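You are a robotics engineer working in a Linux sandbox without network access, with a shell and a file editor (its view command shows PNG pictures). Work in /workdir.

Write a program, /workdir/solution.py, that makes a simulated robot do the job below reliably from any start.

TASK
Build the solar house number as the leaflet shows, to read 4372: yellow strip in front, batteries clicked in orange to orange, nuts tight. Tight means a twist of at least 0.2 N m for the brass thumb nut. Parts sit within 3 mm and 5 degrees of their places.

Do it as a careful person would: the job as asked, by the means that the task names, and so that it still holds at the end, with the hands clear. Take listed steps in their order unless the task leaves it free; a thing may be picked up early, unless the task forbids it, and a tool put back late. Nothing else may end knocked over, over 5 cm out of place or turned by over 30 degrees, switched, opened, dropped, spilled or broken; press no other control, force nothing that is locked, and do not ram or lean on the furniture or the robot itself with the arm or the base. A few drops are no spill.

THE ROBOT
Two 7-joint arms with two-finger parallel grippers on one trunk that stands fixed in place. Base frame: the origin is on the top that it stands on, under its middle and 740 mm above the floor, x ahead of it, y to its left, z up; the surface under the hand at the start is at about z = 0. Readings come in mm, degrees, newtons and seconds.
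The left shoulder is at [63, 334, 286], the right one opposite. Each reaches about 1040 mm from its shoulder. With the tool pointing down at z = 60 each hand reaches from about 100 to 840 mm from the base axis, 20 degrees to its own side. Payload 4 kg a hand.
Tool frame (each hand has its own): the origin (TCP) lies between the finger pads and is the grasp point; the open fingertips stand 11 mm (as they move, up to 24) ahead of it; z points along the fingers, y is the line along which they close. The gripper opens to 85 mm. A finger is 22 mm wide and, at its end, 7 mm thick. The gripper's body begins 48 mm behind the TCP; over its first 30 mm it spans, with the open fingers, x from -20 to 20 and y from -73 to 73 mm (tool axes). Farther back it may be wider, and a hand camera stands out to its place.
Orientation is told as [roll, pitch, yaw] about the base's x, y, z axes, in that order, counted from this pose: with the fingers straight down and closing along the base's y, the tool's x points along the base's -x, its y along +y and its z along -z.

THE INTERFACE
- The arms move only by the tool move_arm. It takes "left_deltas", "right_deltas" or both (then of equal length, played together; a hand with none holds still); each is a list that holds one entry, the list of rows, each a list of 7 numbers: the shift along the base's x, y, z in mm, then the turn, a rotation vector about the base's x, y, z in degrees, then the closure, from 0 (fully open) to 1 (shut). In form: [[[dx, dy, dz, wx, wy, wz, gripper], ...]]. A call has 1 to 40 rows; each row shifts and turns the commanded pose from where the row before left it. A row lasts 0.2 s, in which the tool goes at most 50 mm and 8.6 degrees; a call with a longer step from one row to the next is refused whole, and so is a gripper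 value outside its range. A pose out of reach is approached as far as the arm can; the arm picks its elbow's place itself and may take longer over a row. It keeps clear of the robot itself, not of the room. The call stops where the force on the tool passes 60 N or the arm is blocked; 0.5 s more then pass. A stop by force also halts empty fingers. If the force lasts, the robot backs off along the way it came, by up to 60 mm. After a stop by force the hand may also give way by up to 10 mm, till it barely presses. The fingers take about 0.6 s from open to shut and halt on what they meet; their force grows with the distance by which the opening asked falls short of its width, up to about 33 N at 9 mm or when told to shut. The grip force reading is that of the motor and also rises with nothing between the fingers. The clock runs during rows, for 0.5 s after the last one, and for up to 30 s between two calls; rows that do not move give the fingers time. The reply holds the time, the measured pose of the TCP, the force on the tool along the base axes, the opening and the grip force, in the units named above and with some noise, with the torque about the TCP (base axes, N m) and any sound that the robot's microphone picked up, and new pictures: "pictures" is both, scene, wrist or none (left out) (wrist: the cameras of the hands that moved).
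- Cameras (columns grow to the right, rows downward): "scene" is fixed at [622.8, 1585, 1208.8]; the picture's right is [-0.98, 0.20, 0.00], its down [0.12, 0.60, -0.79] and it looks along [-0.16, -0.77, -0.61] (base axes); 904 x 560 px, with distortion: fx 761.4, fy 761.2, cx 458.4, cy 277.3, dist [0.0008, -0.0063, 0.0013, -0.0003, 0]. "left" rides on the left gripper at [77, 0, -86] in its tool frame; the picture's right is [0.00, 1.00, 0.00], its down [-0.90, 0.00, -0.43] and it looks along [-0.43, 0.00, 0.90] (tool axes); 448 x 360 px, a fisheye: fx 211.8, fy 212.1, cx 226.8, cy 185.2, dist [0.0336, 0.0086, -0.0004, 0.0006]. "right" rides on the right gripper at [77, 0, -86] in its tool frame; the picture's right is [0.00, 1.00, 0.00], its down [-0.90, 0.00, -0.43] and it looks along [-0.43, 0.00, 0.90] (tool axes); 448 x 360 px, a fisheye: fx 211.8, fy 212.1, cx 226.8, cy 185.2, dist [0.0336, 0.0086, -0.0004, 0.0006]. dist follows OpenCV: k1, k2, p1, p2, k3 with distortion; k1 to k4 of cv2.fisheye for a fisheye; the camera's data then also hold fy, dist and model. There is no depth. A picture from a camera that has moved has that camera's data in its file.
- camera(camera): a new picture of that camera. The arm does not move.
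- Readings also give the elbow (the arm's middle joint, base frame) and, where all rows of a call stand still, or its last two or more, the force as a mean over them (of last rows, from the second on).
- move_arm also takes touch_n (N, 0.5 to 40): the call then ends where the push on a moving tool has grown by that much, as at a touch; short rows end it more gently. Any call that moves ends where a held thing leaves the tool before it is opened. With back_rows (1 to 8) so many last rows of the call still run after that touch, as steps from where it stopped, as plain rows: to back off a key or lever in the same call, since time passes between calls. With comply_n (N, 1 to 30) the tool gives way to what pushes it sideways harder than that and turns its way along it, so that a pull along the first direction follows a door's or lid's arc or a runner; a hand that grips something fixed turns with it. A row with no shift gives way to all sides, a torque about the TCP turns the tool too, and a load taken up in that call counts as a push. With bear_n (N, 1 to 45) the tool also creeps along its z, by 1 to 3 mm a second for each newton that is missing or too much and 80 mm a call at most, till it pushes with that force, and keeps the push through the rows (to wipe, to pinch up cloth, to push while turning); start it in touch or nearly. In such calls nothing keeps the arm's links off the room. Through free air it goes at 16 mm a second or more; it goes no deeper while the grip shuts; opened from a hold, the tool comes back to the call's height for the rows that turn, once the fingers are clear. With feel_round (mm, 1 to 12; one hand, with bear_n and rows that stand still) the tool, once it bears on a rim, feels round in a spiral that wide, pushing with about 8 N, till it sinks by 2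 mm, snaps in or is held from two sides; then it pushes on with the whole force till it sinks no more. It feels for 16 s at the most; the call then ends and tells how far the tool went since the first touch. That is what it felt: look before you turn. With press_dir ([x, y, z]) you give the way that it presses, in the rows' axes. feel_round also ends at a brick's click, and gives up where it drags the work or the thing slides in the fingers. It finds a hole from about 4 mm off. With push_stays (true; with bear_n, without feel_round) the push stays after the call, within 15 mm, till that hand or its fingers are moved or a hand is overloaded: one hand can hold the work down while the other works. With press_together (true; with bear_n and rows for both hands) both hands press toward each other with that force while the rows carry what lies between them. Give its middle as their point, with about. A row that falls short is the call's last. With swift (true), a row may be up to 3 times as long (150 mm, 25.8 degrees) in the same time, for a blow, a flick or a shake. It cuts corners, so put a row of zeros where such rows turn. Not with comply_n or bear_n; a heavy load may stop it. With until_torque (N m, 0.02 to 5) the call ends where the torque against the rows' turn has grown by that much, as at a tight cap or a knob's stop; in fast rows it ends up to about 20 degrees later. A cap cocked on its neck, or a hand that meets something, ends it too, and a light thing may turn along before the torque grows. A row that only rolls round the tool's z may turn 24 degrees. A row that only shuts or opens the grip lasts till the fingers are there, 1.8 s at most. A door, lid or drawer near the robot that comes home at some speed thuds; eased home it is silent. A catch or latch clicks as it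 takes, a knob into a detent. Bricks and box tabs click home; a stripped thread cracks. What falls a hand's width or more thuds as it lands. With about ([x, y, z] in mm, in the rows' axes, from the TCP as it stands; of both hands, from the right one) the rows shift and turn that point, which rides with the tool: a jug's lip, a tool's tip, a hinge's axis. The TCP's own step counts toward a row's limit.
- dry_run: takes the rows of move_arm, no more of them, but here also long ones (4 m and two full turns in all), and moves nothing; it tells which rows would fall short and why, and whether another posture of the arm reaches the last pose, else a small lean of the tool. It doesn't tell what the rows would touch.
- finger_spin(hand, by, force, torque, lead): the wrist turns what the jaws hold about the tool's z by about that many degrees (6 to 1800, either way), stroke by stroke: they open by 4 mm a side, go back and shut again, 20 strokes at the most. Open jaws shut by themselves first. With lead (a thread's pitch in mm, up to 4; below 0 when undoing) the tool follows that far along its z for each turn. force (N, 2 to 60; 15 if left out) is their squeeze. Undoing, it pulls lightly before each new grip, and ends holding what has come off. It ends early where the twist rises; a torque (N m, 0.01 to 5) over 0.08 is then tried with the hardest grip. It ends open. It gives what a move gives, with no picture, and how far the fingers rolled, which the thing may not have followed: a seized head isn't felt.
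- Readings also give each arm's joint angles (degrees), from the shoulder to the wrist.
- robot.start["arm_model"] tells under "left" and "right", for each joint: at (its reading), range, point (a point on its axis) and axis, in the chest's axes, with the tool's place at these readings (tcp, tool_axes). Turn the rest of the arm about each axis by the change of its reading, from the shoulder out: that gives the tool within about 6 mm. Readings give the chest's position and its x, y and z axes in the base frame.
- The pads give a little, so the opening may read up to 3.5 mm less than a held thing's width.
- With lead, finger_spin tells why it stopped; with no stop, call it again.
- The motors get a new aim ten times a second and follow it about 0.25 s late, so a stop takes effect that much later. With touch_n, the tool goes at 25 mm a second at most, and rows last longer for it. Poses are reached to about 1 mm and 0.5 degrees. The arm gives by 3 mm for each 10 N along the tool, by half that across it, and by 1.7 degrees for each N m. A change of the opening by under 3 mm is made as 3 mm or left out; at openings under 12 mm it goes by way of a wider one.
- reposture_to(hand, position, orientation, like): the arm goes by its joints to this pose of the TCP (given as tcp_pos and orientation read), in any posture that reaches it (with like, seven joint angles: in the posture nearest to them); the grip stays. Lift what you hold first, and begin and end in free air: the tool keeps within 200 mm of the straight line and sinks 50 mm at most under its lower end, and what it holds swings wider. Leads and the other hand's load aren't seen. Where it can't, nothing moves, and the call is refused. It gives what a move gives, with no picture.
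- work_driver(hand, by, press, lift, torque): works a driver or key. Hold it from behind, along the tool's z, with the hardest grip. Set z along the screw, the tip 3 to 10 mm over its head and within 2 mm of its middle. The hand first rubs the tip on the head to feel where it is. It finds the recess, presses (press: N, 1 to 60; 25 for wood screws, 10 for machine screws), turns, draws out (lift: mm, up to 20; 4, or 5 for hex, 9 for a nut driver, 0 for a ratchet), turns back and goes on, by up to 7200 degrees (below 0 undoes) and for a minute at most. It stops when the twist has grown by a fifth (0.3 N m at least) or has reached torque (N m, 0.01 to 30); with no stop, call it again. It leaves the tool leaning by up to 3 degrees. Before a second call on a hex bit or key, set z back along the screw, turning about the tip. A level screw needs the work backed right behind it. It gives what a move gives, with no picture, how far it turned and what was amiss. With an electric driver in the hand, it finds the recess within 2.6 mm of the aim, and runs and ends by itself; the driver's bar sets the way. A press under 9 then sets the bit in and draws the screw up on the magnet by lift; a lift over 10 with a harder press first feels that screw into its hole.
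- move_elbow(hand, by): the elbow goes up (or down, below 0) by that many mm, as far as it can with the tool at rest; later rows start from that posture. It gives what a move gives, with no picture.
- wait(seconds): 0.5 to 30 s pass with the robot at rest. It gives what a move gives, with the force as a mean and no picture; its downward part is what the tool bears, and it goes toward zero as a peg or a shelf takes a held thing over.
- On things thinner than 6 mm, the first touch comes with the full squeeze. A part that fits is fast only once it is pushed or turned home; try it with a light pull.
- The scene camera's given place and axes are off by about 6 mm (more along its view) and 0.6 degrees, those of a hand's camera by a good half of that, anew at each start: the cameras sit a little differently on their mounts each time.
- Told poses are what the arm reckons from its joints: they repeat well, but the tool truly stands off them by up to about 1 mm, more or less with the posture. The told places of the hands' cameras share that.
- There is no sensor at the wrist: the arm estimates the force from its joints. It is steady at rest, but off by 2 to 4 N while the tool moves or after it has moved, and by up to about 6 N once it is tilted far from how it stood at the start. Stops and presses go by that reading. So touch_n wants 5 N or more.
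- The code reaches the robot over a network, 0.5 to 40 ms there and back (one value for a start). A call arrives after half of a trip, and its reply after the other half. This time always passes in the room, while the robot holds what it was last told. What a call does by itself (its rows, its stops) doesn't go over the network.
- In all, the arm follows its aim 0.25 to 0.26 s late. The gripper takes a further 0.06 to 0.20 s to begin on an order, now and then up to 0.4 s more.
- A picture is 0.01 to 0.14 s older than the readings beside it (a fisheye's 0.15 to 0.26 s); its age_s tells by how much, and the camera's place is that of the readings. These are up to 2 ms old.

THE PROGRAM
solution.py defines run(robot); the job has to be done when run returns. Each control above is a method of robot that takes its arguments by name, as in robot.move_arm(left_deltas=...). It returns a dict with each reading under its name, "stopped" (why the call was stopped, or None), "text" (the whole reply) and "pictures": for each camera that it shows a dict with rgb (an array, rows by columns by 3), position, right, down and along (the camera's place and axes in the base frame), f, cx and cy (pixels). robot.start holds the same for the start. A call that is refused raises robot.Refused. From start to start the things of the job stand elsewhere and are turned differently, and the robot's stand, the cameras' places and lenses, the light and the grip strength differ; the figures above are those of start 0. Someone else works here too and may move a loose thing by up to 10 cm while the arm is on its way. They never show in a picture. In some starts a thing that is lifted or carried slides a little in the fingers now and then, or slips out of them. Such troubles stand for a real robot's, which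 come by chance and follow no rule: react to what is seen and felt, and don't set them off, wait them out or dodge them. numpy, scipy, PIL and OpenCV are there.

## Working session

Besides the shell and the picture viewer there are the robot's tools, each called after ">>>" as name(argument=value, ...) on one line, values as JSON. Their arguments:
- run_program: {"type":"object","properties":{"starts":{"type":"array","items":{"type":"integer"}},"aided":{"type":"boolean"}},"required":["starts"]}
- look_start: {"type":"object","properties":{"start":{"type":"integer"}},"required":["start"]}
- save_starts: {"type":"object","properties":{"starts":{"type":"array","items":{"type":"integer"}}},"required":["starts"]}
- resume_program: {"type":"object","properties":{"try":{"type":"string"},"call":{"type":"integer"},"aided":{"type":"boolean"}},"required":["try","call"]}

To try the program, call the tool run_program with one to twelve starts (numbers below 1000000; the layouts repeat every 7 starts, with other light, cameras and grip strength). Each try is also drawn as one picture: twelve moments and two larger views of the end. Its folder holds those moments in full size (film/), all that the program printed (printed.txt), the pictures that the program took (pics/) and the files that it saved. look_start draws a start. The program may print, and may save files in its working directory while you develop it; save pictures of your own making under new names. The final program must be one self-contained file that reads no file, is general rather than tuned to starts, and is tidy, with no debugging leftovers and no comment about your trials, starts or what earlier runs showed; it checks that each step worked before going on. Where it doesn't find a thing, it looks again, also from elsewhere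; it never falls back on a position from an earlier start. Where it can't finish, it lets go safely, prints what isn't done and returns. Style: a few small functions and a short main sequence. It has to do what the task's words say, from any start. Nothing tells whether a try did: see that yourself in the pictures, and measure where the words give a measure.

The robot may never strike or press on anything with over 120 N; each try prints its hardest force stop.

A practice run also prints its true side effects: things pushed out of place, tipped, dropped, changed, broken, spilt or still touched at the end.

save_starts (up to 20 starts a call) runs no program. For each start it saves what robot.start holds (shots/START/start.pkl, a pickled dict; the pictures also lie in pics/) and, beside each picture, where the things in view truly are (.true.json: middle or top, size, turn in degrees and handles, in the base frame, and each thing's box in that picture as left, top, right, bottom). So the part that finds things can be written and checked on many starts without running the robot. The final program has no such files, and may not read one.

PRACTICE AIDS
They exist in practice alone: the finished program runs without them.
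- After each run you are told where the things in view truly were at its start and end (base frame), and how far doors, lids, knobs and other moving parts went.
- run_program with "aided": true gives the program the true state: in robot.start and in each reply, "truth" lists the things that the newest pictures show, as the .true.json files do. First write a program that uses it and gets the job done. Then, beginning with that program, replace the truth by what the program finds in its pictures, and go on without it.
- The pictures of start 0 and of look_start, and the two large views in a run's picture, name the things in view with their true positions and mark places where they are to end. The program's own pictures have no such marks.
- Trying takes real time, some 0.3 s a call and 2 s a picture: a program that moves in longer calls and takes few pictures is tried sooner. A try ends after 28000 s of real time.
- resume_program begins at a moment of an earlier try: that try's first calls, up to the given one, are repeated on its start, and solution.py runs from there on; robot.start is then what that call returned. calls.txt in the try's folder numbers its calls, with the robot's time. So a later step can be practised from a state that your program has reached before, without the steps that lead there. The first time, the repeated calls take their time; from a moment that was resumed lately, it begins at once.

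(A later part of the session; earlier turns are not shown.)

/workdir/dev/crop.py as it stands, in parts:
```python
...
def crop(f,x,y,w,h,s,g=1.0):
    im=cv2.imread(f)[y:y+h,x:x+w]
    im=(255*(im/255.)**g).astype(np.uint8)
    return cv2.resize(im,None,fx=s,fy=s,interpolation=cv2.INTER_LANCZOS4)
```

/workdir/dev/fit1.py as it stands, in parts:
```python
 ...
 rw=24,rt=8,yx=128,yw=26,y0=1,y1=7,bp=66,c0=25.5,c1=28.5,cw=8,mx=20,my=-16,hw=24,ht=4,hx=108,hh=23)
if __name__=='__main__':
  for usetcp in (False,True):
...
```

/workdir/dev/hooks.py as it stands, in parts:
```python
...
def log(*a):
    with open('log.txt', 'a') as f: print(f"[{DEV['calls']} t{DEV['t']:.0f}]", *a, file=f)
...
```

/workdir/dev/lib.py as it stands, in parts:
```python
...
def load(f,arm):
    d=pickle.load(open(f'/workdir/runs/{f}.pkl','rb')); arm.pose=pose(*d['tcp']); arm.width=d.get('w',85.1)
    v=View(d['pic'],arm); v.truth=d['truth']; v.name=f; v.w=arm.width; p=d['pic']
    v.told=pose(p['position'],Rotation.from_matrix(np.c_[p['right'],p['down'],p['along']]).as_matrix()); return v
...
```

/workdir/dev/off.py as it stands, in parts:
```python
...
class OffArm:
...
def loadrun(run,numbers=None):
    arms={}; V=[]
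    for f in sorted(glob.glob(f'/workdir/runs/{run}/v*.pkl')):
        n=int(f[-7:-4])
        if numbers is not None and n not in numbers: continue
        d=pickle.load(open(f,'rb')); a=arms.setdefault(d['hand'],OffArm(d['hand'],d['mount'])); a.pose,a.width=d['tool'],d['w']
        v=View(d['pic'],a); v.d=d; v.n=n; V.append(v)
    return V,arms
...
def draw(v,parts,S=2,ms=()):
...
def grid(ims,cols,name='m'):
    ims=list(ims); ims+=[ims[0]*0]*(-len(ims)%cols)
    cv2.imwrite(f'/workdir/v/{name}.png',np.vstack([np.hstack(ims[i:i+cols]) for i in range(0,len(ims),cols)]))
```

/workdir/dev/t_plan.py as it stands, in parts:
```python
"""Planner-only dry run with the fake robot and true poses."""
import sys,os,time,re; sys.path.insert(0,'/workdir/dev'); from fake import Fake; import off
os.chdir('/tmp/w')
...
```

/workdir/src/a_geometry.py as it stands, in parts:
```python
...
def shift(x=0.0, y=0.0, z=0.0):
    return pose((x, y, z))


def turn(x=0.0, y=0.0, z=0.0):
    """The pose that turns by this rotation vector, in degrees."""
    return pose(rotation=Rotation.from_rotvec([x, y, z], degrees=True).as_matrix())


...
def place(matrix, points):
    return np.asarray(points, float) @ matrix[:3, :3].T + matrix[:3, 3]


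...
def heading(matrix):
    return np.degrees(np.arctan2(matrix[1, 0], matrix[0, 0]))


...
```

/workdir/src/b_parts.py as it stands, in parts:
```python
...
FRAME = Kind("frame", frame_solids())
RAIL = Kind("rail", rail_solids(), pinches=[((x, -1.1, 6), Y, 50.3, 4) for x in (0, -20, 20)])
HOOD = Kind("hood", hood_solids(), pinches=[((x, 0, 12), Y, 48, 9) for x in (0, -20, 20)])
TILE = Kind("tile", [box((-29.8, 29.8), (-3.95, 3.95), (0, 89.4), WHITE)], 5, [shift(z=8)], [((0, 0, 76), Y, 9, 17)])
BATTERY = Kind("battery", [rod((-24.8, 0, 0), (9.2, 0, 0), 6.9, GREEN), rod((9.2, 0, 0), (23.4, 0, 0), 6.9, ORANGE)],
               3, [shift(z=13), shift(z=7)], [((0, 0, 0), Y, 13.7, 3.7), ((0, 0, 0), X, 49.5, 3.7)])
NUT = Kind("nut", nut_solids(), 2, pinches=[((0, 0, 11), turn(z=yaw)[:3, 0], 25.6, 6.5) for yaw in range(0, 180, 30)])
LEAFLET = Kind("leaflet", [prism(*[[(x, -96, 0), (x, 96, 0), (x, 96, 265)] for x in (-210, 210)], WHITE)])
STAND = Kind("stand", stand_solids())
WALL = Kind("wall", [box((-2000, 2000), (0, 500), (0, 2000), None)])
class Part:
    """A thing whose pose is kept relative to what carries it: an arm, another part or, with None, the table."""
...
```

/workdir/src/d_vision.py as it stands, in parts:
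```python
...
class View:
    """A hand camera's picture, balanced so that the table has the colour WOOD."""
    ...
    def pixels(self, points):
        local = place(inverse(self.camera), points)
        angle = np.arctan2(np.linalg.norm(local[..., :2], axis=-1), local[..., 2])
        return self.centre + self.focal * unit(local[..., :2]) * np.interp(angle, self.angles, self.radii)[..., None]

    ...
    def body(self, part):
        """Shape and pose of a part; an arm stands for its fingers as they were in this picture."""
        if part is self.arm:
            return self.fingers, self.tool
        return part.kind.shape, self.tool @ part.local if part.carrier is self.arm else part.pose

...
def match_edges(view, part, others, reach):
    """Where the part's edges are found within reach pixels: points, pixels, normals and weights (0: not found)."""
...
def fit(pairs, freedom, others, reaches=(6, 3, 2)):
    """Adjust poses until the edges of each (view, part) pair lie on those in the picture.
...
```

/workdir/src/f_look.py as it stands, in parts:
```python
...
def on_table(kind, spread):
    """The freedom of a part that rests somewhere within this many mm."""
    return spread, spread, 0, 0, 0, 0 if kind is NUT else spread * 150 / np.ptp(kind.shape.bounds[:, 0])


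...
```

```bash
cd /workdir; cut -c1-230 runs/018_start5/log.txt | sed 's/  */ /g' | grep -v "route" | head -130
```

```text
[22 t44] spot frame [([340.0, 296.0], -103, None)]
[22 t44] fit v1 frame 0.98 d[-1. 0.5 0. 0. 0. -0.1] err [ 0.4 -0.6 -0.5] yaw -0.4 tilt 0 ; cam -1.00 d[ 0.3 -0.5 -2. -0.2 0.1 0.1] ; cam -1.00 d[ 1.5 -0.2 -4.4 0.2 -0.1 -0.2] 
[22 t44] spot leaflet []
[34 t73] spot frame [([339.0, 297.0], -103, None)]
[34 t73] fit v1 frame 0.97 d[ 0.1 -0. 0. 0. 0. -0. ] err [ 0.3 -0.5 -0.5] yaw -0.4 tilt 0 ; cam -1.00 d[-0. -0. 0. -0. -0. -0.] ; cam -1.00 d[ 0. 0. -0. -0. -0. 0.] 
[34 t73] spot leaflet [([623.0, 349.0], -93, None)]
[34 t73] spot hood [([315.0, -109.0], -85, None)]
[34 t73] spot rail [([202.0, 294.0], -96, None)]
[34 t73] fit v1 frame 0.98 d[-0. -0. 0. 0. 0. 0.] err [ 0.3 -0.5 -0.5] yaw -0.4 tilt 0 ; rail 0.99 d[-0. 0. 0. 0. 0. 0.] err [-0.2 1.8 0. ] yaw -0.3 tilt 0 ; hood 0.68 d[ 0. -0. 0. 0. 0. 0.] err [ 0.4 0.8 -0. ] yaw
[34 t73] spot tile [([186.0, 687.0], 119, None), ([225.0, 618.0], 119, None), ([148.0, 531.0], -61, '3'), ([109.0, 599.0], 119, None), ([72.0, 667.0], 119, None)]
[34 t73] spot battery [([132.0, 28.0], 165, None), ([144.0, 68.0], -15, None), ([122.0, -13.0], -14, None)]
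[34 t73] spot nut [([242.0, -108.0], 117, None), ([174.0, -103.0], 117, None)]
[34 t73] ===== tile 4
[40 t107] fit v14 tile 0.82 d[ 1.2 -3.9 0. 0. 0. -1.8] err [-0.2 -0.1 -0. ] yaw 0.3 tilt 0
[40 t107] fit v14 tile 0.80 d[ 0.3 -2.8 0. 0. 0. -1.9] err [-0.3 -0. -0. ] yaw 0.2 tilt 0
[40 t107] fit v14 tile 0.61 d[-1.4 1.2 0. 0. 0. -2.3] err [-0.2 0.2 -0. ] yaw -0.2 tilt 0
[40 t107] fit v14 tile 0.81 d[-0.5 -1.9 0. 0. 0. -1.5] err [-0.2 0.1 0. ] yaw 0.6 tilt 0
[40 t107] fit v14 tile 0.44 d[-4. -0.9 0. 0. 0. 3.1] err [ 0.4 -3. 0. ] yaw 9.8 tilt 0
[40 t107] spot tile [([71.0, 667.0], -61, '2'), ([109.0, 599.0], -61, '5'), ([224.0, 618.0], -61, '4'), ([147.0, 531.0], -60, '3')]
[40 t107] pick tile left lean 0 [-60. 7. 0. 110. -0. 63. 122.]
[44 t115] fit v15 tile 0.84 d[ 0.6 -0.8 0. 0. 0. 0.3] err [ 0.9 0.3 -0. ] yaw 0.2 tilt 0
[46 t117] fit v16 tile 0.88 d[ 0.1 0.4 0. 0. 0. -0.2] err [ 0.5 0.6 -0. ] yaw -0.1 tilt 0
[51 t125] fit v17 tile 0.77 d[-0.3 -0.2 -0.3 -0.3 -0.6 -0.2] err [0.2 0. 0.4] yaw -0.2 tilt 0
[51 t125] fit v17 frame 0.93 d[-0.2 0.1 0. 0. 0. -0.1] err [ 0.2 -0.7 -0.5] yaw -0.5 tilt 0
[54 t128] fit v18 tile 0.77 d[ 0.2 -0.1 -0. 0.1 0. -0.1] err [0.4 0.3 0.2] yaw -0.3 tilt 0
[54 t128] fit v18 frame 0.94 d[-0.1 0.2 0. 0. 0. -0. ] err [ 0.1 -0.8 -0.5] yaw -0.6 tilt 0
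[58 t134] reply left [363.2 397. 97. ] f [0.8, 1.0, 0.2] tq [-0.16, 0.13, -0.12] w 9.2 | stopped in row 3 (left hand): the force on the tool changed by as much as was asked; the commanded pose now li | 
[58 t134] touch 10 height 0.16 aside before [1. 0.24] after [ 0.6 -0.06] f [0.8 1. 0.2]
[60 t136] ===== tile 3
[60 t136] pick tile left lean 10 [-76. -3. 0. 121. -7. 70. 140.]
[63 t142] fit v19 tile 0.84 d[ 0.7 -0.4 0. 0. 0. -0.9] err [0.5 0.6 0. ] yaw -0.3 tilt 0
[65 t144] fit v20 tile 0.89 d[-0.3 -0.2 0. 0. 0. 0.6] err [ 0.5 0.2 -0. ] yaw 0.3 tilt 0
[71 t155] fit v21 tile 0.88 d[ 0.6 -0.2 -0.3 -0.3 0.3 -0.2] err [ 0.5 -0.2 0.3] yaw 0.7 tilt 0
[71 t155] fit v21 frame 0.94 d[ 0.5 -0.4 0. 0. 0. 0. ] err [ 0.4 -0.2 -0.5] yaw -0.5 tilt 0
[74 t158] fit v22 tile 0.86 d[ 0.1 -0. -0.2 0. -0. 0. ] err [0.1 0.3 1. ] yaw 0.1 tilt 0
[74 t158] fit v22 frame 0.93 d[-0.2 0.3 0. 0. 0. 0. ] err [ 0.1 -0.5 -0.5] yaw -0.5 tilt 0
[78 t164] reply left [347. 330.1 99. ] f [0.3, 0.0, 0.4] tq [0.03, 0.25, -0.15] w 9.2 | stopped in row 3 (left hand): the force on the tool changed by as much as was asked; the commanded pose now li | 
[78 t164] touch 10 height 0.79 aside before [ 0.41 -0.02] after [0.21 0.18] f [0.3 0. 0.4]
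[80 t166] ===== tile 7
[85 t176] fit v23 tile 0.85 d[ 1.1 -3.9 0. 0. 0. -1.6] err [ 0.6 -0.2 -0. ] yaw 0.5 tilt 0
[85 t176] fit v23 tile 0.84 d[ 0.2 0.5 0. 0. 0. -0.5] err [ 0.3 0.1 -0. ] yaw 0.4 tilt 0
[85 t176] spot tile [([71.0, 666.0], -60, '2'), ([109.0, 599.0], -61, '5')]
[88 t179] fit v24 tile 0.79 d[ 0.8 -1.3 0. 0. 0. -0.7] err [-0.1 -0.2 0. ] yaw 0.3 tilt 0
[88 t179] fit v24 tile 0.85 d[-0. 0.5 0. 0. 0. -0.7] err [ 0.2 -0.1 -0. ] yaw 0.3 tilt 0
[88 t179] fit v24 tile 0.84 d[ 0.8 -0.7 0. 0. 0. -1.9] err [ 0.3 -0.4 0. ] yaw 0.3 tilt 0
[88 t179] spot tile [([185.0, 687.0], -61, '7'), ([109.0, 599.0], -61, '5'), ([71.0, 667.0], -61, '2')]
[88 t179] pick tile left lean 0 [-71. 13. 0. 102. -0. 65. 132.]
[91 t185] fit v25 tile 0.84 d[ 0.8 0.8 0. 0. 0. -0. ] err [-0.4 0.9 0. ] yaw 0.2 tilt 0
[93 t187] fit v26 tile 0.76 d[-0.2 -0.7 0. 0. 0. 0.5] err [0.1 0.3 0. ] yaw 0.8 tilt 0
[99 t198] fit v27 tile 0.90 d[ 0.2 -0.2 -1. -0.2 -0.3 -0.2] err [0.1 0.5 0.8] yaw 0.7 tilt 0
[99 t198] fit v27 frame 0.94 d[-0.2 0. 0. 0. 0. 0. ] err [ 0.1 -0.7 -0.5] yaw -0.5 tilt 0
[102 t201] fit v28 tile 0.75 d[ 0.4 -0. -0.4 0. 0.1 -0.1] err [ 0.7 -0.2 1.1] yaw 0.7 tilt 0
[102 t201] fit v28 frame 0.57 d[ 0.2 0. 0. 0. 0. -0. ] err [ 0. -0.5 -0.5] yaw -0.5 tilt 0
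[105 t206] reply left [331.8 264.3 97.3] f [0.1, 0.6, 0.7] tq [0.18, 0.13, -0.2] w 9.2 | stopped in row 3 (left hand): the force on the tool changed by as much as was asked; the commanded pose now li | 
[105 t206] touch 10 height 1.10 aside before [-0.28 -0.17] after [ 0.52 -0.57] f [0.1 0.6 0.7]
[107 t208] ===== tile 2
[107 t208] pick tile left lean 0 [-88. 8. 0. 109. -0. 64. 149.]
[111 t215] fit v29 tile 0.84 d[ 0.7 0.1 0. 0. 0. -0.2] err [0.5 0.3 0. ] yaw 0.1 tilt 0
[113 t217] fit v30 tile 0.75 d[-0.9 0.4 0. 0. 0. 1.1] err [-0.2 -0.3 0. ] yaw 1.2 tilt 0
[119 t230] fit v31 tile 0.90 d[ 0.2 -0.2 -1.5 -0.2 -0.6 -0.2] err [0.6 0.5 1.3] yaw -0.2 tilt 0
[119 t230] fit v31 frame 0.93 d[ 0.3 -0.2 0. 0. 0. 0. ] err [ 0.2 -0.2 -0.5] yaw -0.5 tilt 0
[122 t233] fit v32 tile 0.75 d[ 0.4 -0. -0.1 0.1 0.2 -0. ] err [ 0.6 -0.3 1.4] yaw 0.4 tilt 1
[122 t233] fit v32 frame 0.71 d[-0.5 -0.6 0. 0. 0. -0.1] err [ 0.9 -0.6 -0.5] yaw -0.5 tilt 0
[124 t237] reply left [315.9 199.2 97.6] f [0.5, 0.5, 0.5] tq [-0.01, 0.32, -0.15] w 9.2 | stopped in row 3 (left hand): the force on the tool changed by as much as was asked; the commanded pose now li | 
[124 t237] touch 10 height 1.28 aside before [0.17 0.14] after [0.57 0.54] f [0.5 0.5 0.5]
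[126 t239] ===== rail
[126 t239] pick rail right lean 0 [77. 51. -0. 47. -0. 82. 7.]
[134 t259] fit v33 rail 0.99 d[-0.2 0.2 0. 0. 0. 0. ] err [-0.3 1.6 0. ] yaw -0.3 tilt 0
[136 t262] fit v34 rail 0.98 d[-0.1 -0.2 0. 0. 0. -0.1] err [-0.1 1.5 -0. ] yaw -0.3 tilt 0
[141 t270] fit v35 rail 0.97 d[-0.2 -0.1 0.5 0.4 -0.3 0. ] err [ 0.5 1.2 -0.5] yaw -0.4 tilt 0
[141 t270] fit v35 frame 0.86 d[0.7 0.3 0. 0. 0. 0.3] err [ 0.5 0.1 -0.5] yaw -0.3 tilt 0
[144 t273] fit v36 rail 0.98 d[ 0. -0. 0. 0.2 0.1 0. ] err [ 0.4 1.4 -0.1] yaw -0.1 tilt 0
[146 t276] reply right [338.8 296.9 129.3] f [0.8, -0.3, -0.9] tq [-0.11, 0.06, -0.02] w 50.4 | stopped in row 1 (right hand): the force on the tool changed by as much as was asked; the commanded pose now l | 
[146 t276] touch 10 height -0.21 aside before [ 0.11 -0.16] after [0.11 0.34] f [ 0.8 -0.3 -0.9]
[148 t278] ===== battery 1
[148 t278] pick battery left lean 0 [ 72. 4. 0. 125. -0. 51. 123.]
[156 t300] fit v37 battery 0.82 d[-1. 0.2 0. 0. 0. -0.5] err [0.1 0.2 0. ] yaw -0.8 tilt 0
[158 t302] fit v38 battery 0.69 d[0.3 0.9 0. 0. 0. 2.6] err [0.1 1.2 0. ] yaw 1.8 tilt 0
[166 t321] fit v39 battery 0.86 d[-0.7 -0.1 -0. 0. -0.2 0. ] err [ 1. -0.1 -0.2] yaw -0.2 tilt 1
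[166 t321] fit v39 frame 0.64 d[0.2 0.1 0. 0. 0. 0. ] err [ 0.3 0.3 -0.5] yaw -0.2 tilt 0 ; rail 0.96 d[ 0. -0.5 -0.2 0. 0. 0.2] err [ 0.1 0.8 -0.2] yaw -0.0 tilt 0
[169 t323] fit v40 battery 0.47 d[ 0. 0.1 0.1 0. -1.6 0. ] err [ 1.1 0. -0.6] yaw -0.2 tilt 0
[169 t323] fit v40 battery 0.09 d[ 16.5 -0.1 -19.6 -0. 9.6 0. ] err [-15.3 -0.2 19.2] yaw -0.2 tilt 0
[169 t323] SETBACK the battery sits badly in the fingers
[171 t325] fit v41 battery 0.82 d[-0.4 -0. 0.5 0. -1.7 0. ] err [ 1.6 0.4 -0.7] yaw -0.2 tilt 1
[171 t325] fit v41 frame 0.58 d[ 0.3 -0.2 0. 0. 0. 0.1] err [ 0.4 0.6 -0.5] yaw -0.2 tilt 0 ; rail 0.96 d[-0.1 0. -0.2 0. 0. 0. ] err [ 0.2 1.1 -0.5] yaw 0.0 tilt 0
[174 t328] fit v42 battery 0.53 d[ 0.4 0.1 -0.5 0. -4.6 0. ] err [ 1.2 0.2 -0.1] yaw 0.1 tilt 2
[174 t328] fit v42 battery 0.13 d[ 6.9 -0.2 -8.4 -0. 6.7 0. ] err [-5. -0.1 8. ] yaw 0.1 tilt 2
[174 t328] SETBACK the battery sits badly in the fingers
[176 t329] fit v43 battery 0.82 d[-0.1 -0. 0.1 -0. 0.8 -0. ] err [ 0.8 0.2 -0.7] yaw 0.1 tilt 2
[176 t329] fit v43 frame 0.61 d[ 0. 0.3 0. 0. 0. -0.2] err [ 0.2 0.5 -0.5] yaw -0.3 tilt 0 ; rail 0.96 d[ 0. -0.1 -0. 0. 0. 0.1] err [-0.1 1. -0.5] yaw -0.0 tilt 0
[179 t332] fit v44 battery 0.49 d[-0.3 0.2 0.3 0. -1.3 0. ] err [ 2.4 -0.1 -1.1] yaw 0.1 tilt 1
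[179 t332] fit v44 battery 0.09 d[ 14.9 -0. -17.9 -0. 10.1 0. ] err [-12.5 -0.4 17.4] yaw 0.1 tilt 1
[179 t332] SETBACK the battery sits badly in the fingers
[181 t334] fit v45 battery 0.95 d[ 0.1 -0. -0.1 -0. 0.1 -0. ] err [ 1.6 0.4 -0.6] yaw 0.1 tilt 1
[181 t334] fit v45 frame 0.62 d[ 0.3 -0.1 0. 0. 0. 0.1] err [ 0.2 0.8 -0.5] yaw -0.2 tilt 0 ; rail 0.96 d[-0. -0. -0.1 0. 0. 0. ] err [-0.1 1.3 -0.5] yaw 0.1 tilt 0
[184 t336] fit v46 battery 0.44 d[-0.4 0.1 0.5 -0. 0.2 -0. ] err [ 1.4 -0.1 -1.8] yaw 0.1 tilt 1
[184 t336] fit v46 battery 0.23 d[ 14.4 0.4 -16.5 -0. 4.6 0. ] err [-13.1 0.3 15.4] yaw 0.1 tilt 1
[184 t336] SETBACK the battery sits badly in the fingers
[186 t338] fit v47 battery 0.87 d[ 0.2 0.1 -0.3 -0. 0.5 -0. ] err [ 1. -0.6 -0.1] yaw 0.1 tilt 1
[186 t338] fit v47 frame 0.61 d[-0.2 -0. 0. 0. 0. -0.1] err [ 0.3 0.6 -0.5] yaw -0.3 tilt 0 ; rail 0.97 d[ 0. -0.1 -0.1 0. 0. 0.1] err [ 0. 1. -0.6] yaw 0.1 tilt 0
[189 t340] fit v48 battery 0.53 d[-0.5 0.1 0.5 -0. 0.4 -0. ] err [ 1.5 0. -0.6] yaw 0.1 tilt 1
[189 t340] fit v48 battery 0.21 d[ 15.4 0. -18.2 -0. 9.4 0. ] err [-14.3 -0.1 18.2] yaw 0.1 tilt 1
[189 t340] SETBACK the battery sits badly in the fingers
[191 t342] fit v49 battery 0.91 d[ 0.1 -0.1 -0.2 0. -0.1 0. ] err [ 1.1 -0.7 -0.1] yaw 0.1 tilt 1
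[191 t342] fit v49 frame 0.61 d[-0.2 -0.3 0. 0. 0. 0. ] err [ 0.6 0.5 -0.5] yaw -0.3 tilt 0 ; rail 0.96 d[-0.2 0.2 -0. 0. 0. -0.1] err [ 0.2 1. -0.6] yaw 0.0 tilt 0
[194 t344] fit v50 battery 0.49 d[-0.3 0.2 0.6 0. -1.8 0. ] err [ 1.4 0.3 -0.5] yaw 0.3 tilt 1
[194 t344] fit v50 battery 0.32 d[ 15.3 0.1 -18. -0. 8.7 0. ] err [-13.9 0.1 18.3] yaw 0.3 tilt 1
[194 t344] SETBACK the battery sits badly in the fingers
[196 t346] fit v51 battery 0.82 d[-0.1 0.1 0.1 -0. 0.3 -0. ] err [ 1. 0.2 -0.2] yaw 0.3 tilt 1
[196 t346] fit v51 frame 0.61 d[-0.1 0.2 0. 0. 0. -0.3] err [ 0.5 0.3 -0.5] yaw -0.5 tilt 0 ; rail 0.96 d[-0.1 -0.1 -0.1 0. 0. 0.1] err [-0.1 0.7 -0.7] yaw -0.2 tilt 0
[199 t349] fit v52 battery 0.45 d[ 0.3 0.1 -0. 0. -3.3 0. ] err [0.8 0.5 0.3] yaw -0.1 tilt 1
[199 t349] fit v52 battery 0.14 d[ 13.1 -0.1 -15.6 -0. 8.2 0. ] err [-12. 0.3 15.9] yaw -0.1 tilt 1
[199 t349] SETBACK the battery sits badly in the fingers
[201 t350] fit v53 battery 0.91 d[ 0.1 -0.1 0. 0. -0.4 0. ] err [ 1.1 -0.1 0.3] yaw -0.1 tilt 1
[201 t350] fit v53 frame 0.66 d[ 0.3 -0.1 0. 0. 0. 0.3] err [ 0.5 0.6 -0.5] yaw -0.2 tilt 0 ; rail 0.96 d[ 0.1 0. -0.1 0. 0. 0. ] err [-0. 1.1 -0.8] yaw 0.1 tilt 0
[204 t353] fit v54 battery 0.55 d[ 0.2 0.2 -0.2 0. -5.1 0. ] err [0.6 0.3 0.5] yaw 0.3 tilt 1
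[204 t353] fit v54 frame 0.77 d[-0.3 -0. 0. 0. 0. 0. ] err [ 0.6 0.3 -0.5] yaw -0.2 tilt 0 ; rail 0.97 d[-0.1 0.4 0.1 0. 0. -0.1] err [ 0. 1.1 -0.6] yaw -0.0 tilt 0
[207 t356] reply left [354.9 359.3 150.9] f [2.0, 0.2, -0.8] tq [0.08, 0.33, -0.14] w 13.7 | stopped in row 1 (left hand): the force on the tool changed by as much as was asked; the commanded pose now li | 
[208 t357] reply left [355. 359.3 148. ] f [1.5, 0.1, -1.0] tq [0.17, 0.24, -0.22] w 13.7 | stopped in row 1 (left hand): the force on the tool changed by as much as was asked; the commanded pose now li | 
[209 t358] reply left [355.1 359.7 147.3] f [0.6, 0.3, -0.5] tq [0.15, 0.18, -0.08] w 13.7 | stopped in row 1 (left hand): the force on the tool changed by as much as was asked; the commanded pose now li | 
[209 t358] touch 8 height 3.48 aside before [0.27 0.2 ] after [0.57 0.2 ] f [ 0.6 0.3 -0.5]
[210 t360] reply left [355.2 359.6 142. ] f [-0.1, -0.1, 1.3] tq [0.13, 0.15, -0.13] w 13.7 | stopped in row 1 (left hand): the force on the tool changed by as much as was asked; the commanded pose now li | 
[210 t360] touch 38 height -1.82 aside before [0.57 0.2 ] after [0.67 0.1 ] f [-0.1 -0.1 1.3]
[215 t366] reply left [357.4 368.5 155. ] f [0.9, -0.2, 4.8] tq [0.04, 0.23, -0.16] w 0.0 | stopped in row 1 (left hand): the force on the tool changed by as much as was asked; the commanded pose now li | heard: snap
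[215 t366] touch 38 height -0.48 aside before [0.16 0.89] after [0.76 0.19] f [ 0.9 -0.2 4.8]
[217 t367] ===== battery 2
[217 t367] pick battery left lean 0 [ 76. 9. 0. 119. -0. 52. -61.]
[221 t374] fit v55 battery 0.89 d[-0.2 0.4 0. 0. 0. 0.1] err [-0.2 -0.2 0. ] yaw 0.3 tilt 0
[223 t376] fit v56 battery 0.62 d[-0.5 -0.1 0. 0. 0. -0.9] err [0.3 0. 0. ] yaw -0.5 tilt 0
[229 t386] fit v57 battery 0.92 d[-0.6 -0.1 0.2 0. 0.6 -0. ] err [ 0.8 -0.3 -0.7] yaw 0.0 tilt 0
```

```bash
cd /workdir; cat > dev/lg.sh <<'E'
#!/bin/bash
# lg.sh run_start [grep pattern]: compact log
sed -e 's/  */ /g; s/\[ /[/g; s/ \]/]/g; s/stopped in row \([0-9]*\) ([a-z]* hand): the force on the tool changed by as much as was asked[^|]*/touch@\1 /; s/-0\. /0 /g; s/\([0-9]\)\. /\1 /g; s/\.\]/]/g; s/ tq \[[^]]*\]//' /workdir/runs/$1/log.txt | grep -E "${2:-.}" | cut -c1-${3:-200}
E
chmod +x dev/lg.sh; dev/lg.sh 018_start5 | sed -n '/===== battery 2/,$p' | grep -E "touch |heard|SETB|=====|hood" | head -40; echo; dev/lg.sh 018_start2 | sed -n '/===== tile 7/,$p' | grep -v route | head -32; echo;  dev/lg.sh 018_start3 | sed -n '/===== rail/,$p' | grep -v route | head -26
cat > dev/show.py <<'E'
"""show.py run cols scale n[:x0,y0,w,h]...: saved views with the believed state drawn in -> v/m.png"""
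import sys; sys.path.insert(0,'/workdir/dev'); from off import *
KINDS={k.name:k for k in (FRAME,RAIL,HOOD,TILE,BATTERY,NUT,LEAFLET)}
def state(v): return [Part(KINDS[n],P) for n,l,c,P in v.d['state'] if n in KINDS]
if __name__=='__main__':
    run,cols,S=sys.argv[1],int(sys.argv[2]),float(sys.argv[3]); ims=[]
    for a in sys.argv[4:]:
        n,*crop=a.rstrip('r').split(':'); v=loadrun(run,[int(n)])[0][0]; im=draw(v,[] if a.endswith('r') else state(v),S)
        if crop: x,y,w,h=[int(float(c)*S) for c in crop[0].split(',')]; im=np.ascontiguousarray(im[y:y+h,x:x+w])
        cv2.putText(im,n,(3,14),0,.5,(0,0,255),1); ims.append(im)
    grid(ims,cols)
E
python3 dev/show.py 018_start5 2 3 39:140,130,180,130r 40:140,130,180,130r 39:140,130,180,130 40:140,130,180,130
```

```text
[217 t367] ===== battery 2
[232 t389] SETBACK the battery sits badly in the fingers
[237 t393] SETBACK the battery sits badly in the fingers
[242 t397] SETBACK the battery sits badly in the fingers
[251 t406] touch 8 height 1.15 aside before [-0.17 0.21] after [-0.67 -0.49] f [1 -0.3 1.4]
[252 t408] touch 38 height -5.05 aside before [-0.67 -0.49] after [-0.17 -0.29] f [0.5 -0.5 2.3]
[257 t413] reply left [341.6 297.5 154.4] f [1.9, -0.2, 3.9] w 0.0 | touch@1 | heard: snap
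[257 t413] touch 38 height -0.33 aside before [0.13 -0.08] after [1.43 -0.08] f [1.9 -0.2 3.9]
[259 t415] ===== battery 3
[278 t445] touch 8 height 3.21 aside before [0.03 0.01] after [0.33 -0.29] f [1.4 0.6 0]
[279 t447] reply left [325.5 233.5 141.3] f [1.1, 0.6, 0.8] w 13.7 | touch@1 | heard: snap
[279 t447] touch 38 height -3.69 aside before [0.33 -0.29] after [0.63 -0.39] f [1.1 0.6 0.8]
[284 t452] touch 38 height -0.40 aside before [0.18 0.38] after [0.38 -0.62] f [1.5 1.6 3.7]
[286 t453] ===== hood
[286 t453] pick hood left lean 0 [60 32 0 84 0 64 25]
[289 t459] fit v69 hood 0.43 d[-0.5 0.9 0 0 0 -0.2] err [-0.5 0.4 -0] yaw 0.1 tilt 0
[289 t459] SETBACK the hood is no longer where it was
[292 t463] fit v70 hood 0.27 d[2.2 -5.4 0 0 0 0.1] err [0.9 0.5 0] yaw 0.2 tilt 0
[292 t463] spot hood []
[294 t466] fit v71 hood 0.83 d[1.8 -4.6 0 0 0 0.2] err [0.1 0.1 0] yaw 0.2 tilt 0
[294 t466] spot hood [([314.0, -109.0], -85, None)]
[294 t466] pick hood left lean 0 [60 32 0 84 0 64 25]
[297 t471] fit v72 hood 0.41 d[0.2 0.4 0 0 0 -0.1] err [-0.2 0.4 0] yaw 0.1 tilt 0
[297 t471] SETBACK the hood is no longer where it was
[300 t474] fit v73 hood 0.24 d[2 -5.1 0 0 0 0.1] err [0.9 0.2 0] yaw 0.1 tilt 0
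[300 t474] spot hood []
[302 t477] fit v74 hood 0.78 d[1.9 -4.7 0 0 0 0.2] err [0.4 0.2 -0] yaw 0.2 tilt 0
[302 t477] spot hood [([314.0, -109.0], -85, None)]
[302 t477] pick hood left lean 0 [60 32 0 84 0 64 25]
[305 t482] fit v75 hood 0.48 d[0.2 0.6 0 0 0 -0.2] err [-0.2 0.4 -0] yaw 0.1 tilt 0
[305 t482] SETBACK the hood is no longer where it was
[308 t485] fit v76 hood 0.36 d[1.9 -10.7 0 0 0 0.1] err [0.5 0.3 0] yaw 0.1 tilt 0
[308 t485] spot hood []
[310 t488] fit v77 hood 0.74 d[1.7 -3.8 0 0 0 -0.6] err [-0.4 0.1 0] yaw 0.2 tilt 0
[310 t488] spot hood [([314.0, -109.0], 95, None)]
[310 t488] pick hood left lean 0 [60 32 0 84 0 64 25]
[313 t493] fit v78 hood 0.46 d[0.4 0 0 0 0 -0.1] err [-0.4 0.5 0] yaw 0.1 tilt 0
[313 t493] SETBACK the hood is no longer where it was
[316 t496] fit v79 hood 0.24 d[2 -4.9 0 0 0 0] err [0.5 0.4 0] yaw 0.1 tilt 0
[316 t496] spot hood []

[114 t236] ===== tile 7
[119 t249] fit v31 tile 0.66 d[-2.6 -3.3 0 0 0 4] err [-0.2 -0.4 -0] yaw 0.3 tilt 0
[119 t249] fit v31 tile 0.79 d[-0.7 -3.3 0 0 0 4.2] err [-0.3 0.6 -0] yaw 0.5 tilt 0
[119 t249] fit v31 tile 0.56 d[1.5 -0.1 0 0 0 1.5] err [-18 -24.6 -0] yaw -70.2 tilt 0
[119 t249] fit v31 tile 0.78 d[1.5 2.8 0 0 0 -1.8] err [-0.3 0.8 -0] yaw 0.3 tilt 0
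[119 t249] fit v31 tile 0.50 d[1.1 -2.2 0 0 0 2.2] err [25.9 -18.2 -0] yaw -88.0 tilt 0
[119 t249] spot tile [([338.0, 452.0], -91, '7'), ([229.0, 491.0], -91, '2'), ([204.0, 509.0], 19, None)]
[119 t249] pick tile left lean 0 [-24 3 0 114 0 63 115]
[125 t263] fit v32 tile 0.84 d[0.6 0 0 0 0 0.5] err [-0.2 0.2 -0] yaw 0.8 tilt 0
[127 t265] fit v33 tile 0.88 d[-0.1 0.2 0 0 0 -0.1] err [-0.5 0.1 -0] yaw 0.7 tilt 0
[133 t278] fit v34 tile 0.90 d[0.1 -0.2 -0.3 -0.2 -0.3 -0.2] err [-0.4 0.7 0.3] yaw -0.2 tilt 0
[133 t278] fit v34 frame 0.93 d[0.2 0.1 0 0 0 0] err [0.5 0.2 -0.5] yaw 0.5 tilt 0
[136 t280] fit v35 tile 0.88 d[0 -0.1 -0.1 0.1 0 0] err [0 1 1.1] yaw 0.3 tilt 0
[136 t280] fit v35 frame 0.54 d[0 0 0 0 0 -0] err [0.5 0.2 -0.5] yaw 0.5 tilt 0
[138 t283] fit v36 frame 0.93 d[0 -0.9 0 0 0 -1.5] err [0.7 0.1 -0.5] yaw 0.4 tilt 0
[138 t283] SETBACK the frame has been moved
[140 t286] fit v37 tile 0.87 d[1.6 0 0.5 0.4 -0.6 -0] err [1.8 -0.3 5.4] yaw -0.2 tilt 1
[140 t286] fit v37 frame 0.93 d[0 0.3 0 0 0 0.1] err [0.4 0.1 -0.5] yaw 0.5 tilt 0
[143 t289] fit v38 tile 0.03 d[-1.3 0 1.3 0.4 -0.1 -0] err [0.4 0.8 10.7] yaw 0.3 tilt 1
[143 t289] fit v38 tile 0.88 d[-2.8 0 8.7 0.3 -1.1 -0.1] err [-0.2 0.9 3.2] yaw 0.3 tilt 1
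[143 t289] fit v38 frame 0.82 d[0.3 0 0 0 0 0] err [0.5 0.4 -0.5] yaw 0.5 tilt 0
[147 t295] reply left [261.1 17.1 110.3] f [-2.7, 0.2, 0.4] w 7.9 | touch@3 | 
[148 t296] reply left [261.3 16.9 110.2] f [-1.6, -0.8, -1.4] w 7.9 | touch@1 | 
[148 t296] touch 10 height 4.19 aside before [0.55 0.88] after [0.35 -0.72] f [-1.6 -0.8 -1.4]
[151 t298] fit v39 tile 0.88 d[-0.9 0.1 0.4 -0.1 -0.6 0.2] err [0.4 1.1 3.1] yaw 0.4 tilt 0
[151 t298] fit v39 frame 0.52 d[-0.2 -0.2 0 0 0 -0] err [0.6 0.1 -0.5] yaw 0.5 tilt 0
[153 t301] fit v40 frame 0.93 d[-0.3 0.2 0 0 0 -1.6] err [0.4 -0.2 -0.5] yaw 0.4 tilt 0
[153 t301] SETBACK the frame has been moved
[155 t304] fit v41 tile 0.90 d[0.8 0.1 0.7 -0.1 0.6 0.1] err [0.4 1.4 2.2] yaw -0.5 tilt 1
[155 t304] fit v41 frame 0.93 d[0.6 0.3 0 0 0 0.1] err [0.3 0.4 -0.5] yaw 0.4 tilt 0
[158 t307] fit v42 tile 0.88 d[-0.6 0 0.2 -0.1 -0.3 0.1] err [0.3 0.7 2.1] yaw -0.6 tilt 0
[158 t307] fit v42 frame 0.52 d[0 -0.6 0 0 0 -0] err [0.9 0.3 -0.5] yaw 0.4 tilt 0

[140 t241] ===== rail
[140 t241] pick rail right lean 32 [78 29 0 99 -9 20 13]
[149 t263] fit v38 rail 0.97 d[0.5 -0.5 0 0 0 -0.1] err [0.7 1.4 0] yaw 0.4 tilt 0
[151 t266] fit v39 rail 0.99 d[-0.1 0.3 0 0 0 -0.1] err [0.4 1.2 -0] yaw 0.3 tilt 0
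[157 t275] fit v40 rail 0.95 d[-0.3 0.1 0.5 0.1 -0.5 0.4] err [0.6 1.1 -0.8] yaw 0.0 tilt 0
[157 t275] fit v40 frame 0.79 d[1.1 -1.6 0 0 0 0.1] err [0.8 1 -0.5] yaw 0.4 tilt 0
[160 t278] fit v41 rail 0.97 d[0 0 0 0 0 0] err [0.3 0.8 -0.7] yaw -0.4 tilt 0
[162 t281] reply right [301.7 268.3 131.1] f [-1.1, 0.4, -2.1] w 50.4 | touch@1 | 
[162 t281] touch 10 height -0.19 aside before [-0.18 -0.07] after [0.22 0.83] f [-1.1 0.4 -2.1]
[164 t283] ===== battery 1
[164 t283] pick battery right lean 10 [77 25 0 96 -8 66 140]
[169 t292] fit v42 battery 0.90 d[0.2 -0.5 0 0 0 -0.1] err [-0.1 -1.4 0] yaw 0.2 tilt 0
[171 t294] fit v43 battery 0.85 d[-0.3 1.3 0 0 0 2.2] err [0.3 -0.1 0] yaw 2.5 tilt 0
[178 t309] fit v44 battery 0.73 d[-0.6 -0.1 1 0 -0.2 0] err [0.9 0.5 -1.3] yaw 0.6 tilt 1
[178 t309] fit v44 frame 0.59 d[-0.1 1.8 0 0 0 -0.2] err [-1.1 0.9 -0.5] yaw 0.2 tilt 0 ; rail 0.93 d[0.7 0.2 -0.1 0 0 -0.1] err [0.6 1.1 -0.1] yaw 0.1 tilt 0
[181 t311] fit v45 battery 0.58 d[-1.5 -0.1 1.6 0 -1 0] err [3 -0.2 -3.2] yaw 0.1 tilt 1
[181 t311] fit v45 frame 0.69 d[0.2 -0.2 0 0 0 0.1] err [-0.9 1.1 -0.5] yaw 0.3 tilt 0 ; rail 0.91 d[0 0 -0.1 0 0 -0] err [0.8 1.3 -0.2] yaw 0.1 tilt 0
[183 t314] reply right [301.7 360.3 155.1] f [1.5, 1.3, -3.0] w 13.7 | touch@1 | 
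[184 t315] reply right [301.8 360 154.7] f [1.6, 1.9, -2.7] w 13.7 | touch@1 | 
[184 t315] touch 8 height 6.22 aside before [-0.14 -0.22] after [0.56 0.18] f [1.6 1.9 -2.7]
[185 t317] SETBACK nothing was there to touch
[186 t318] SETBACK the arm was held up
[188 t321] fit v46 battery 0.53 d[-2.4 0 -1.8 0 8.8 -0] err [3.2 0.4 -4.8] yaw -0.3 tilt 12
[188 t321] fit v46 battery 0.50 d[-5.4 0.1 1.3 0 10.1 -0] err [5.7 0.4 -8.3] yaw -0.3 tilt 12
[188 t321] SETBACK the battery sits badly in the fingers
[189 t322] fit v47 battery 0.53 d[-2.5 0 -1.7 0 8.8 -0] err [3.3 0.4 -4.8] yaw -0.3 tilt 12
```

View /workdir/v/m.png

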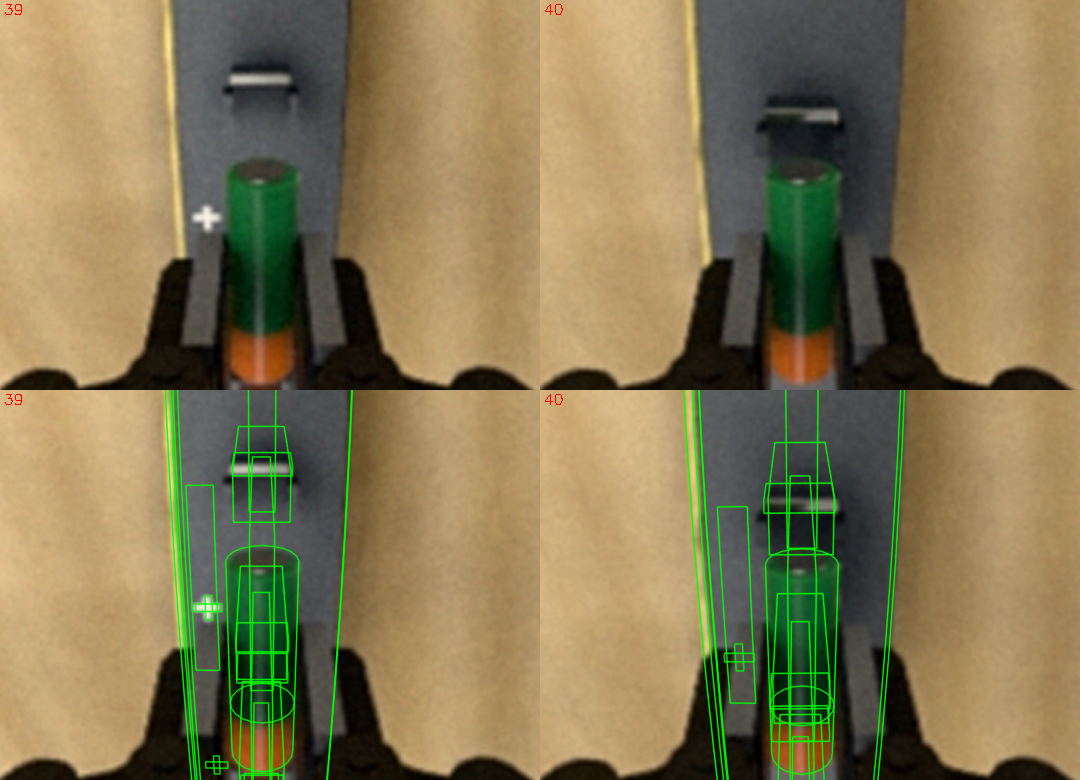

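```bash
cd /workdir; cat > dev/refit.py <<'E'
"""Offline re-run of the tracking fits on saved views."""
import sys; sys.path.insert(0,'/workdir/dev'); from off import *
KINDS={k.name:k for k in (FRAME,RAIL,HOOD,TILE,BATTERY,NUT,LEAFLET,STAND,WALL)}
def scene(run,n):
    d=pickle.load(open(f'/workdir/runs/{run}/v{n:03d}.pkl','rb')); a=OffArm(d['hand'],d['mount']); a.pose,a.width=d['tool'],d['w']
    P=[Part(KINDS[k],l) for k,l,c,_ in d['state']]
    for p,(k,l,c,W) in zip(P,d['state']):
        if isinstance(c,str): p.carrier=a; a.load=p
        elif c is not None: p.carrier=P[c]
    v=View(d['pic'],a); v.d=d; v.n=n
    return v,P
def err(v,p):
    T=[t for t in v.d['truth'] or [] if p.kind.name in t['name'] and 'rack' not in t['name']]
    if not T: return np.full(4,np.nan)
    c=place(p.pose,[0,0,{'frame':64.5,'rail':11,'hood':12,'tile':45,'battery':0,'nut':8}.get(p.kind.name,0)])
    t=min(T,key=lambda t:np.linalg.norm(c-t['centre'])); return np.r_[(c-t['centre'])@turn(z=t['yaw'])[:3,:3],(heading(p.pose)-t['yaw']+90)%180-90]
def picture(v,p,P,S=2,reach=2):
    im=draw(v,[],S); m=match_edges(v,p,P,reach); px=v.pixels(place(v.body(p)[1],m[0])); e=((px-m[1])*m[2]).sum(1)
    for u,w,ee in zip(px,m[3],e): cv2.circle(im,tuple(np.int32(((u+.5)*S-.5)*16)),24,(0,255,0) if w>0 and abs(ee)<1.3 else (0,0,255) if w>0 else (255,0,0),-1,cv2.LINE_AA,4)
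    return im
E
python3 - <<'E'
import sys; sys.path.insert(0,'dev'); from refit import *
ims=[]
for run,n,k in (('018_start5',69,HOOD),('018_start5',70,HOOD),('018_start2',35,FRAME),('018_start2',39,TILE)):
    v,P=scene(run,n)
    p=v.arm.load if k is TILE else ([q for q in P if q.kind is k] or [Part(HOOD,shift(314,-109)@turn(z=-85))])[0]
    if k is not TILE: fit([(v,p)],{p:on_table(k,3)},P)
    ims.append(picture(v,p,P,1.5))
grid(ims,2)
E
```

```text
(no output)
```

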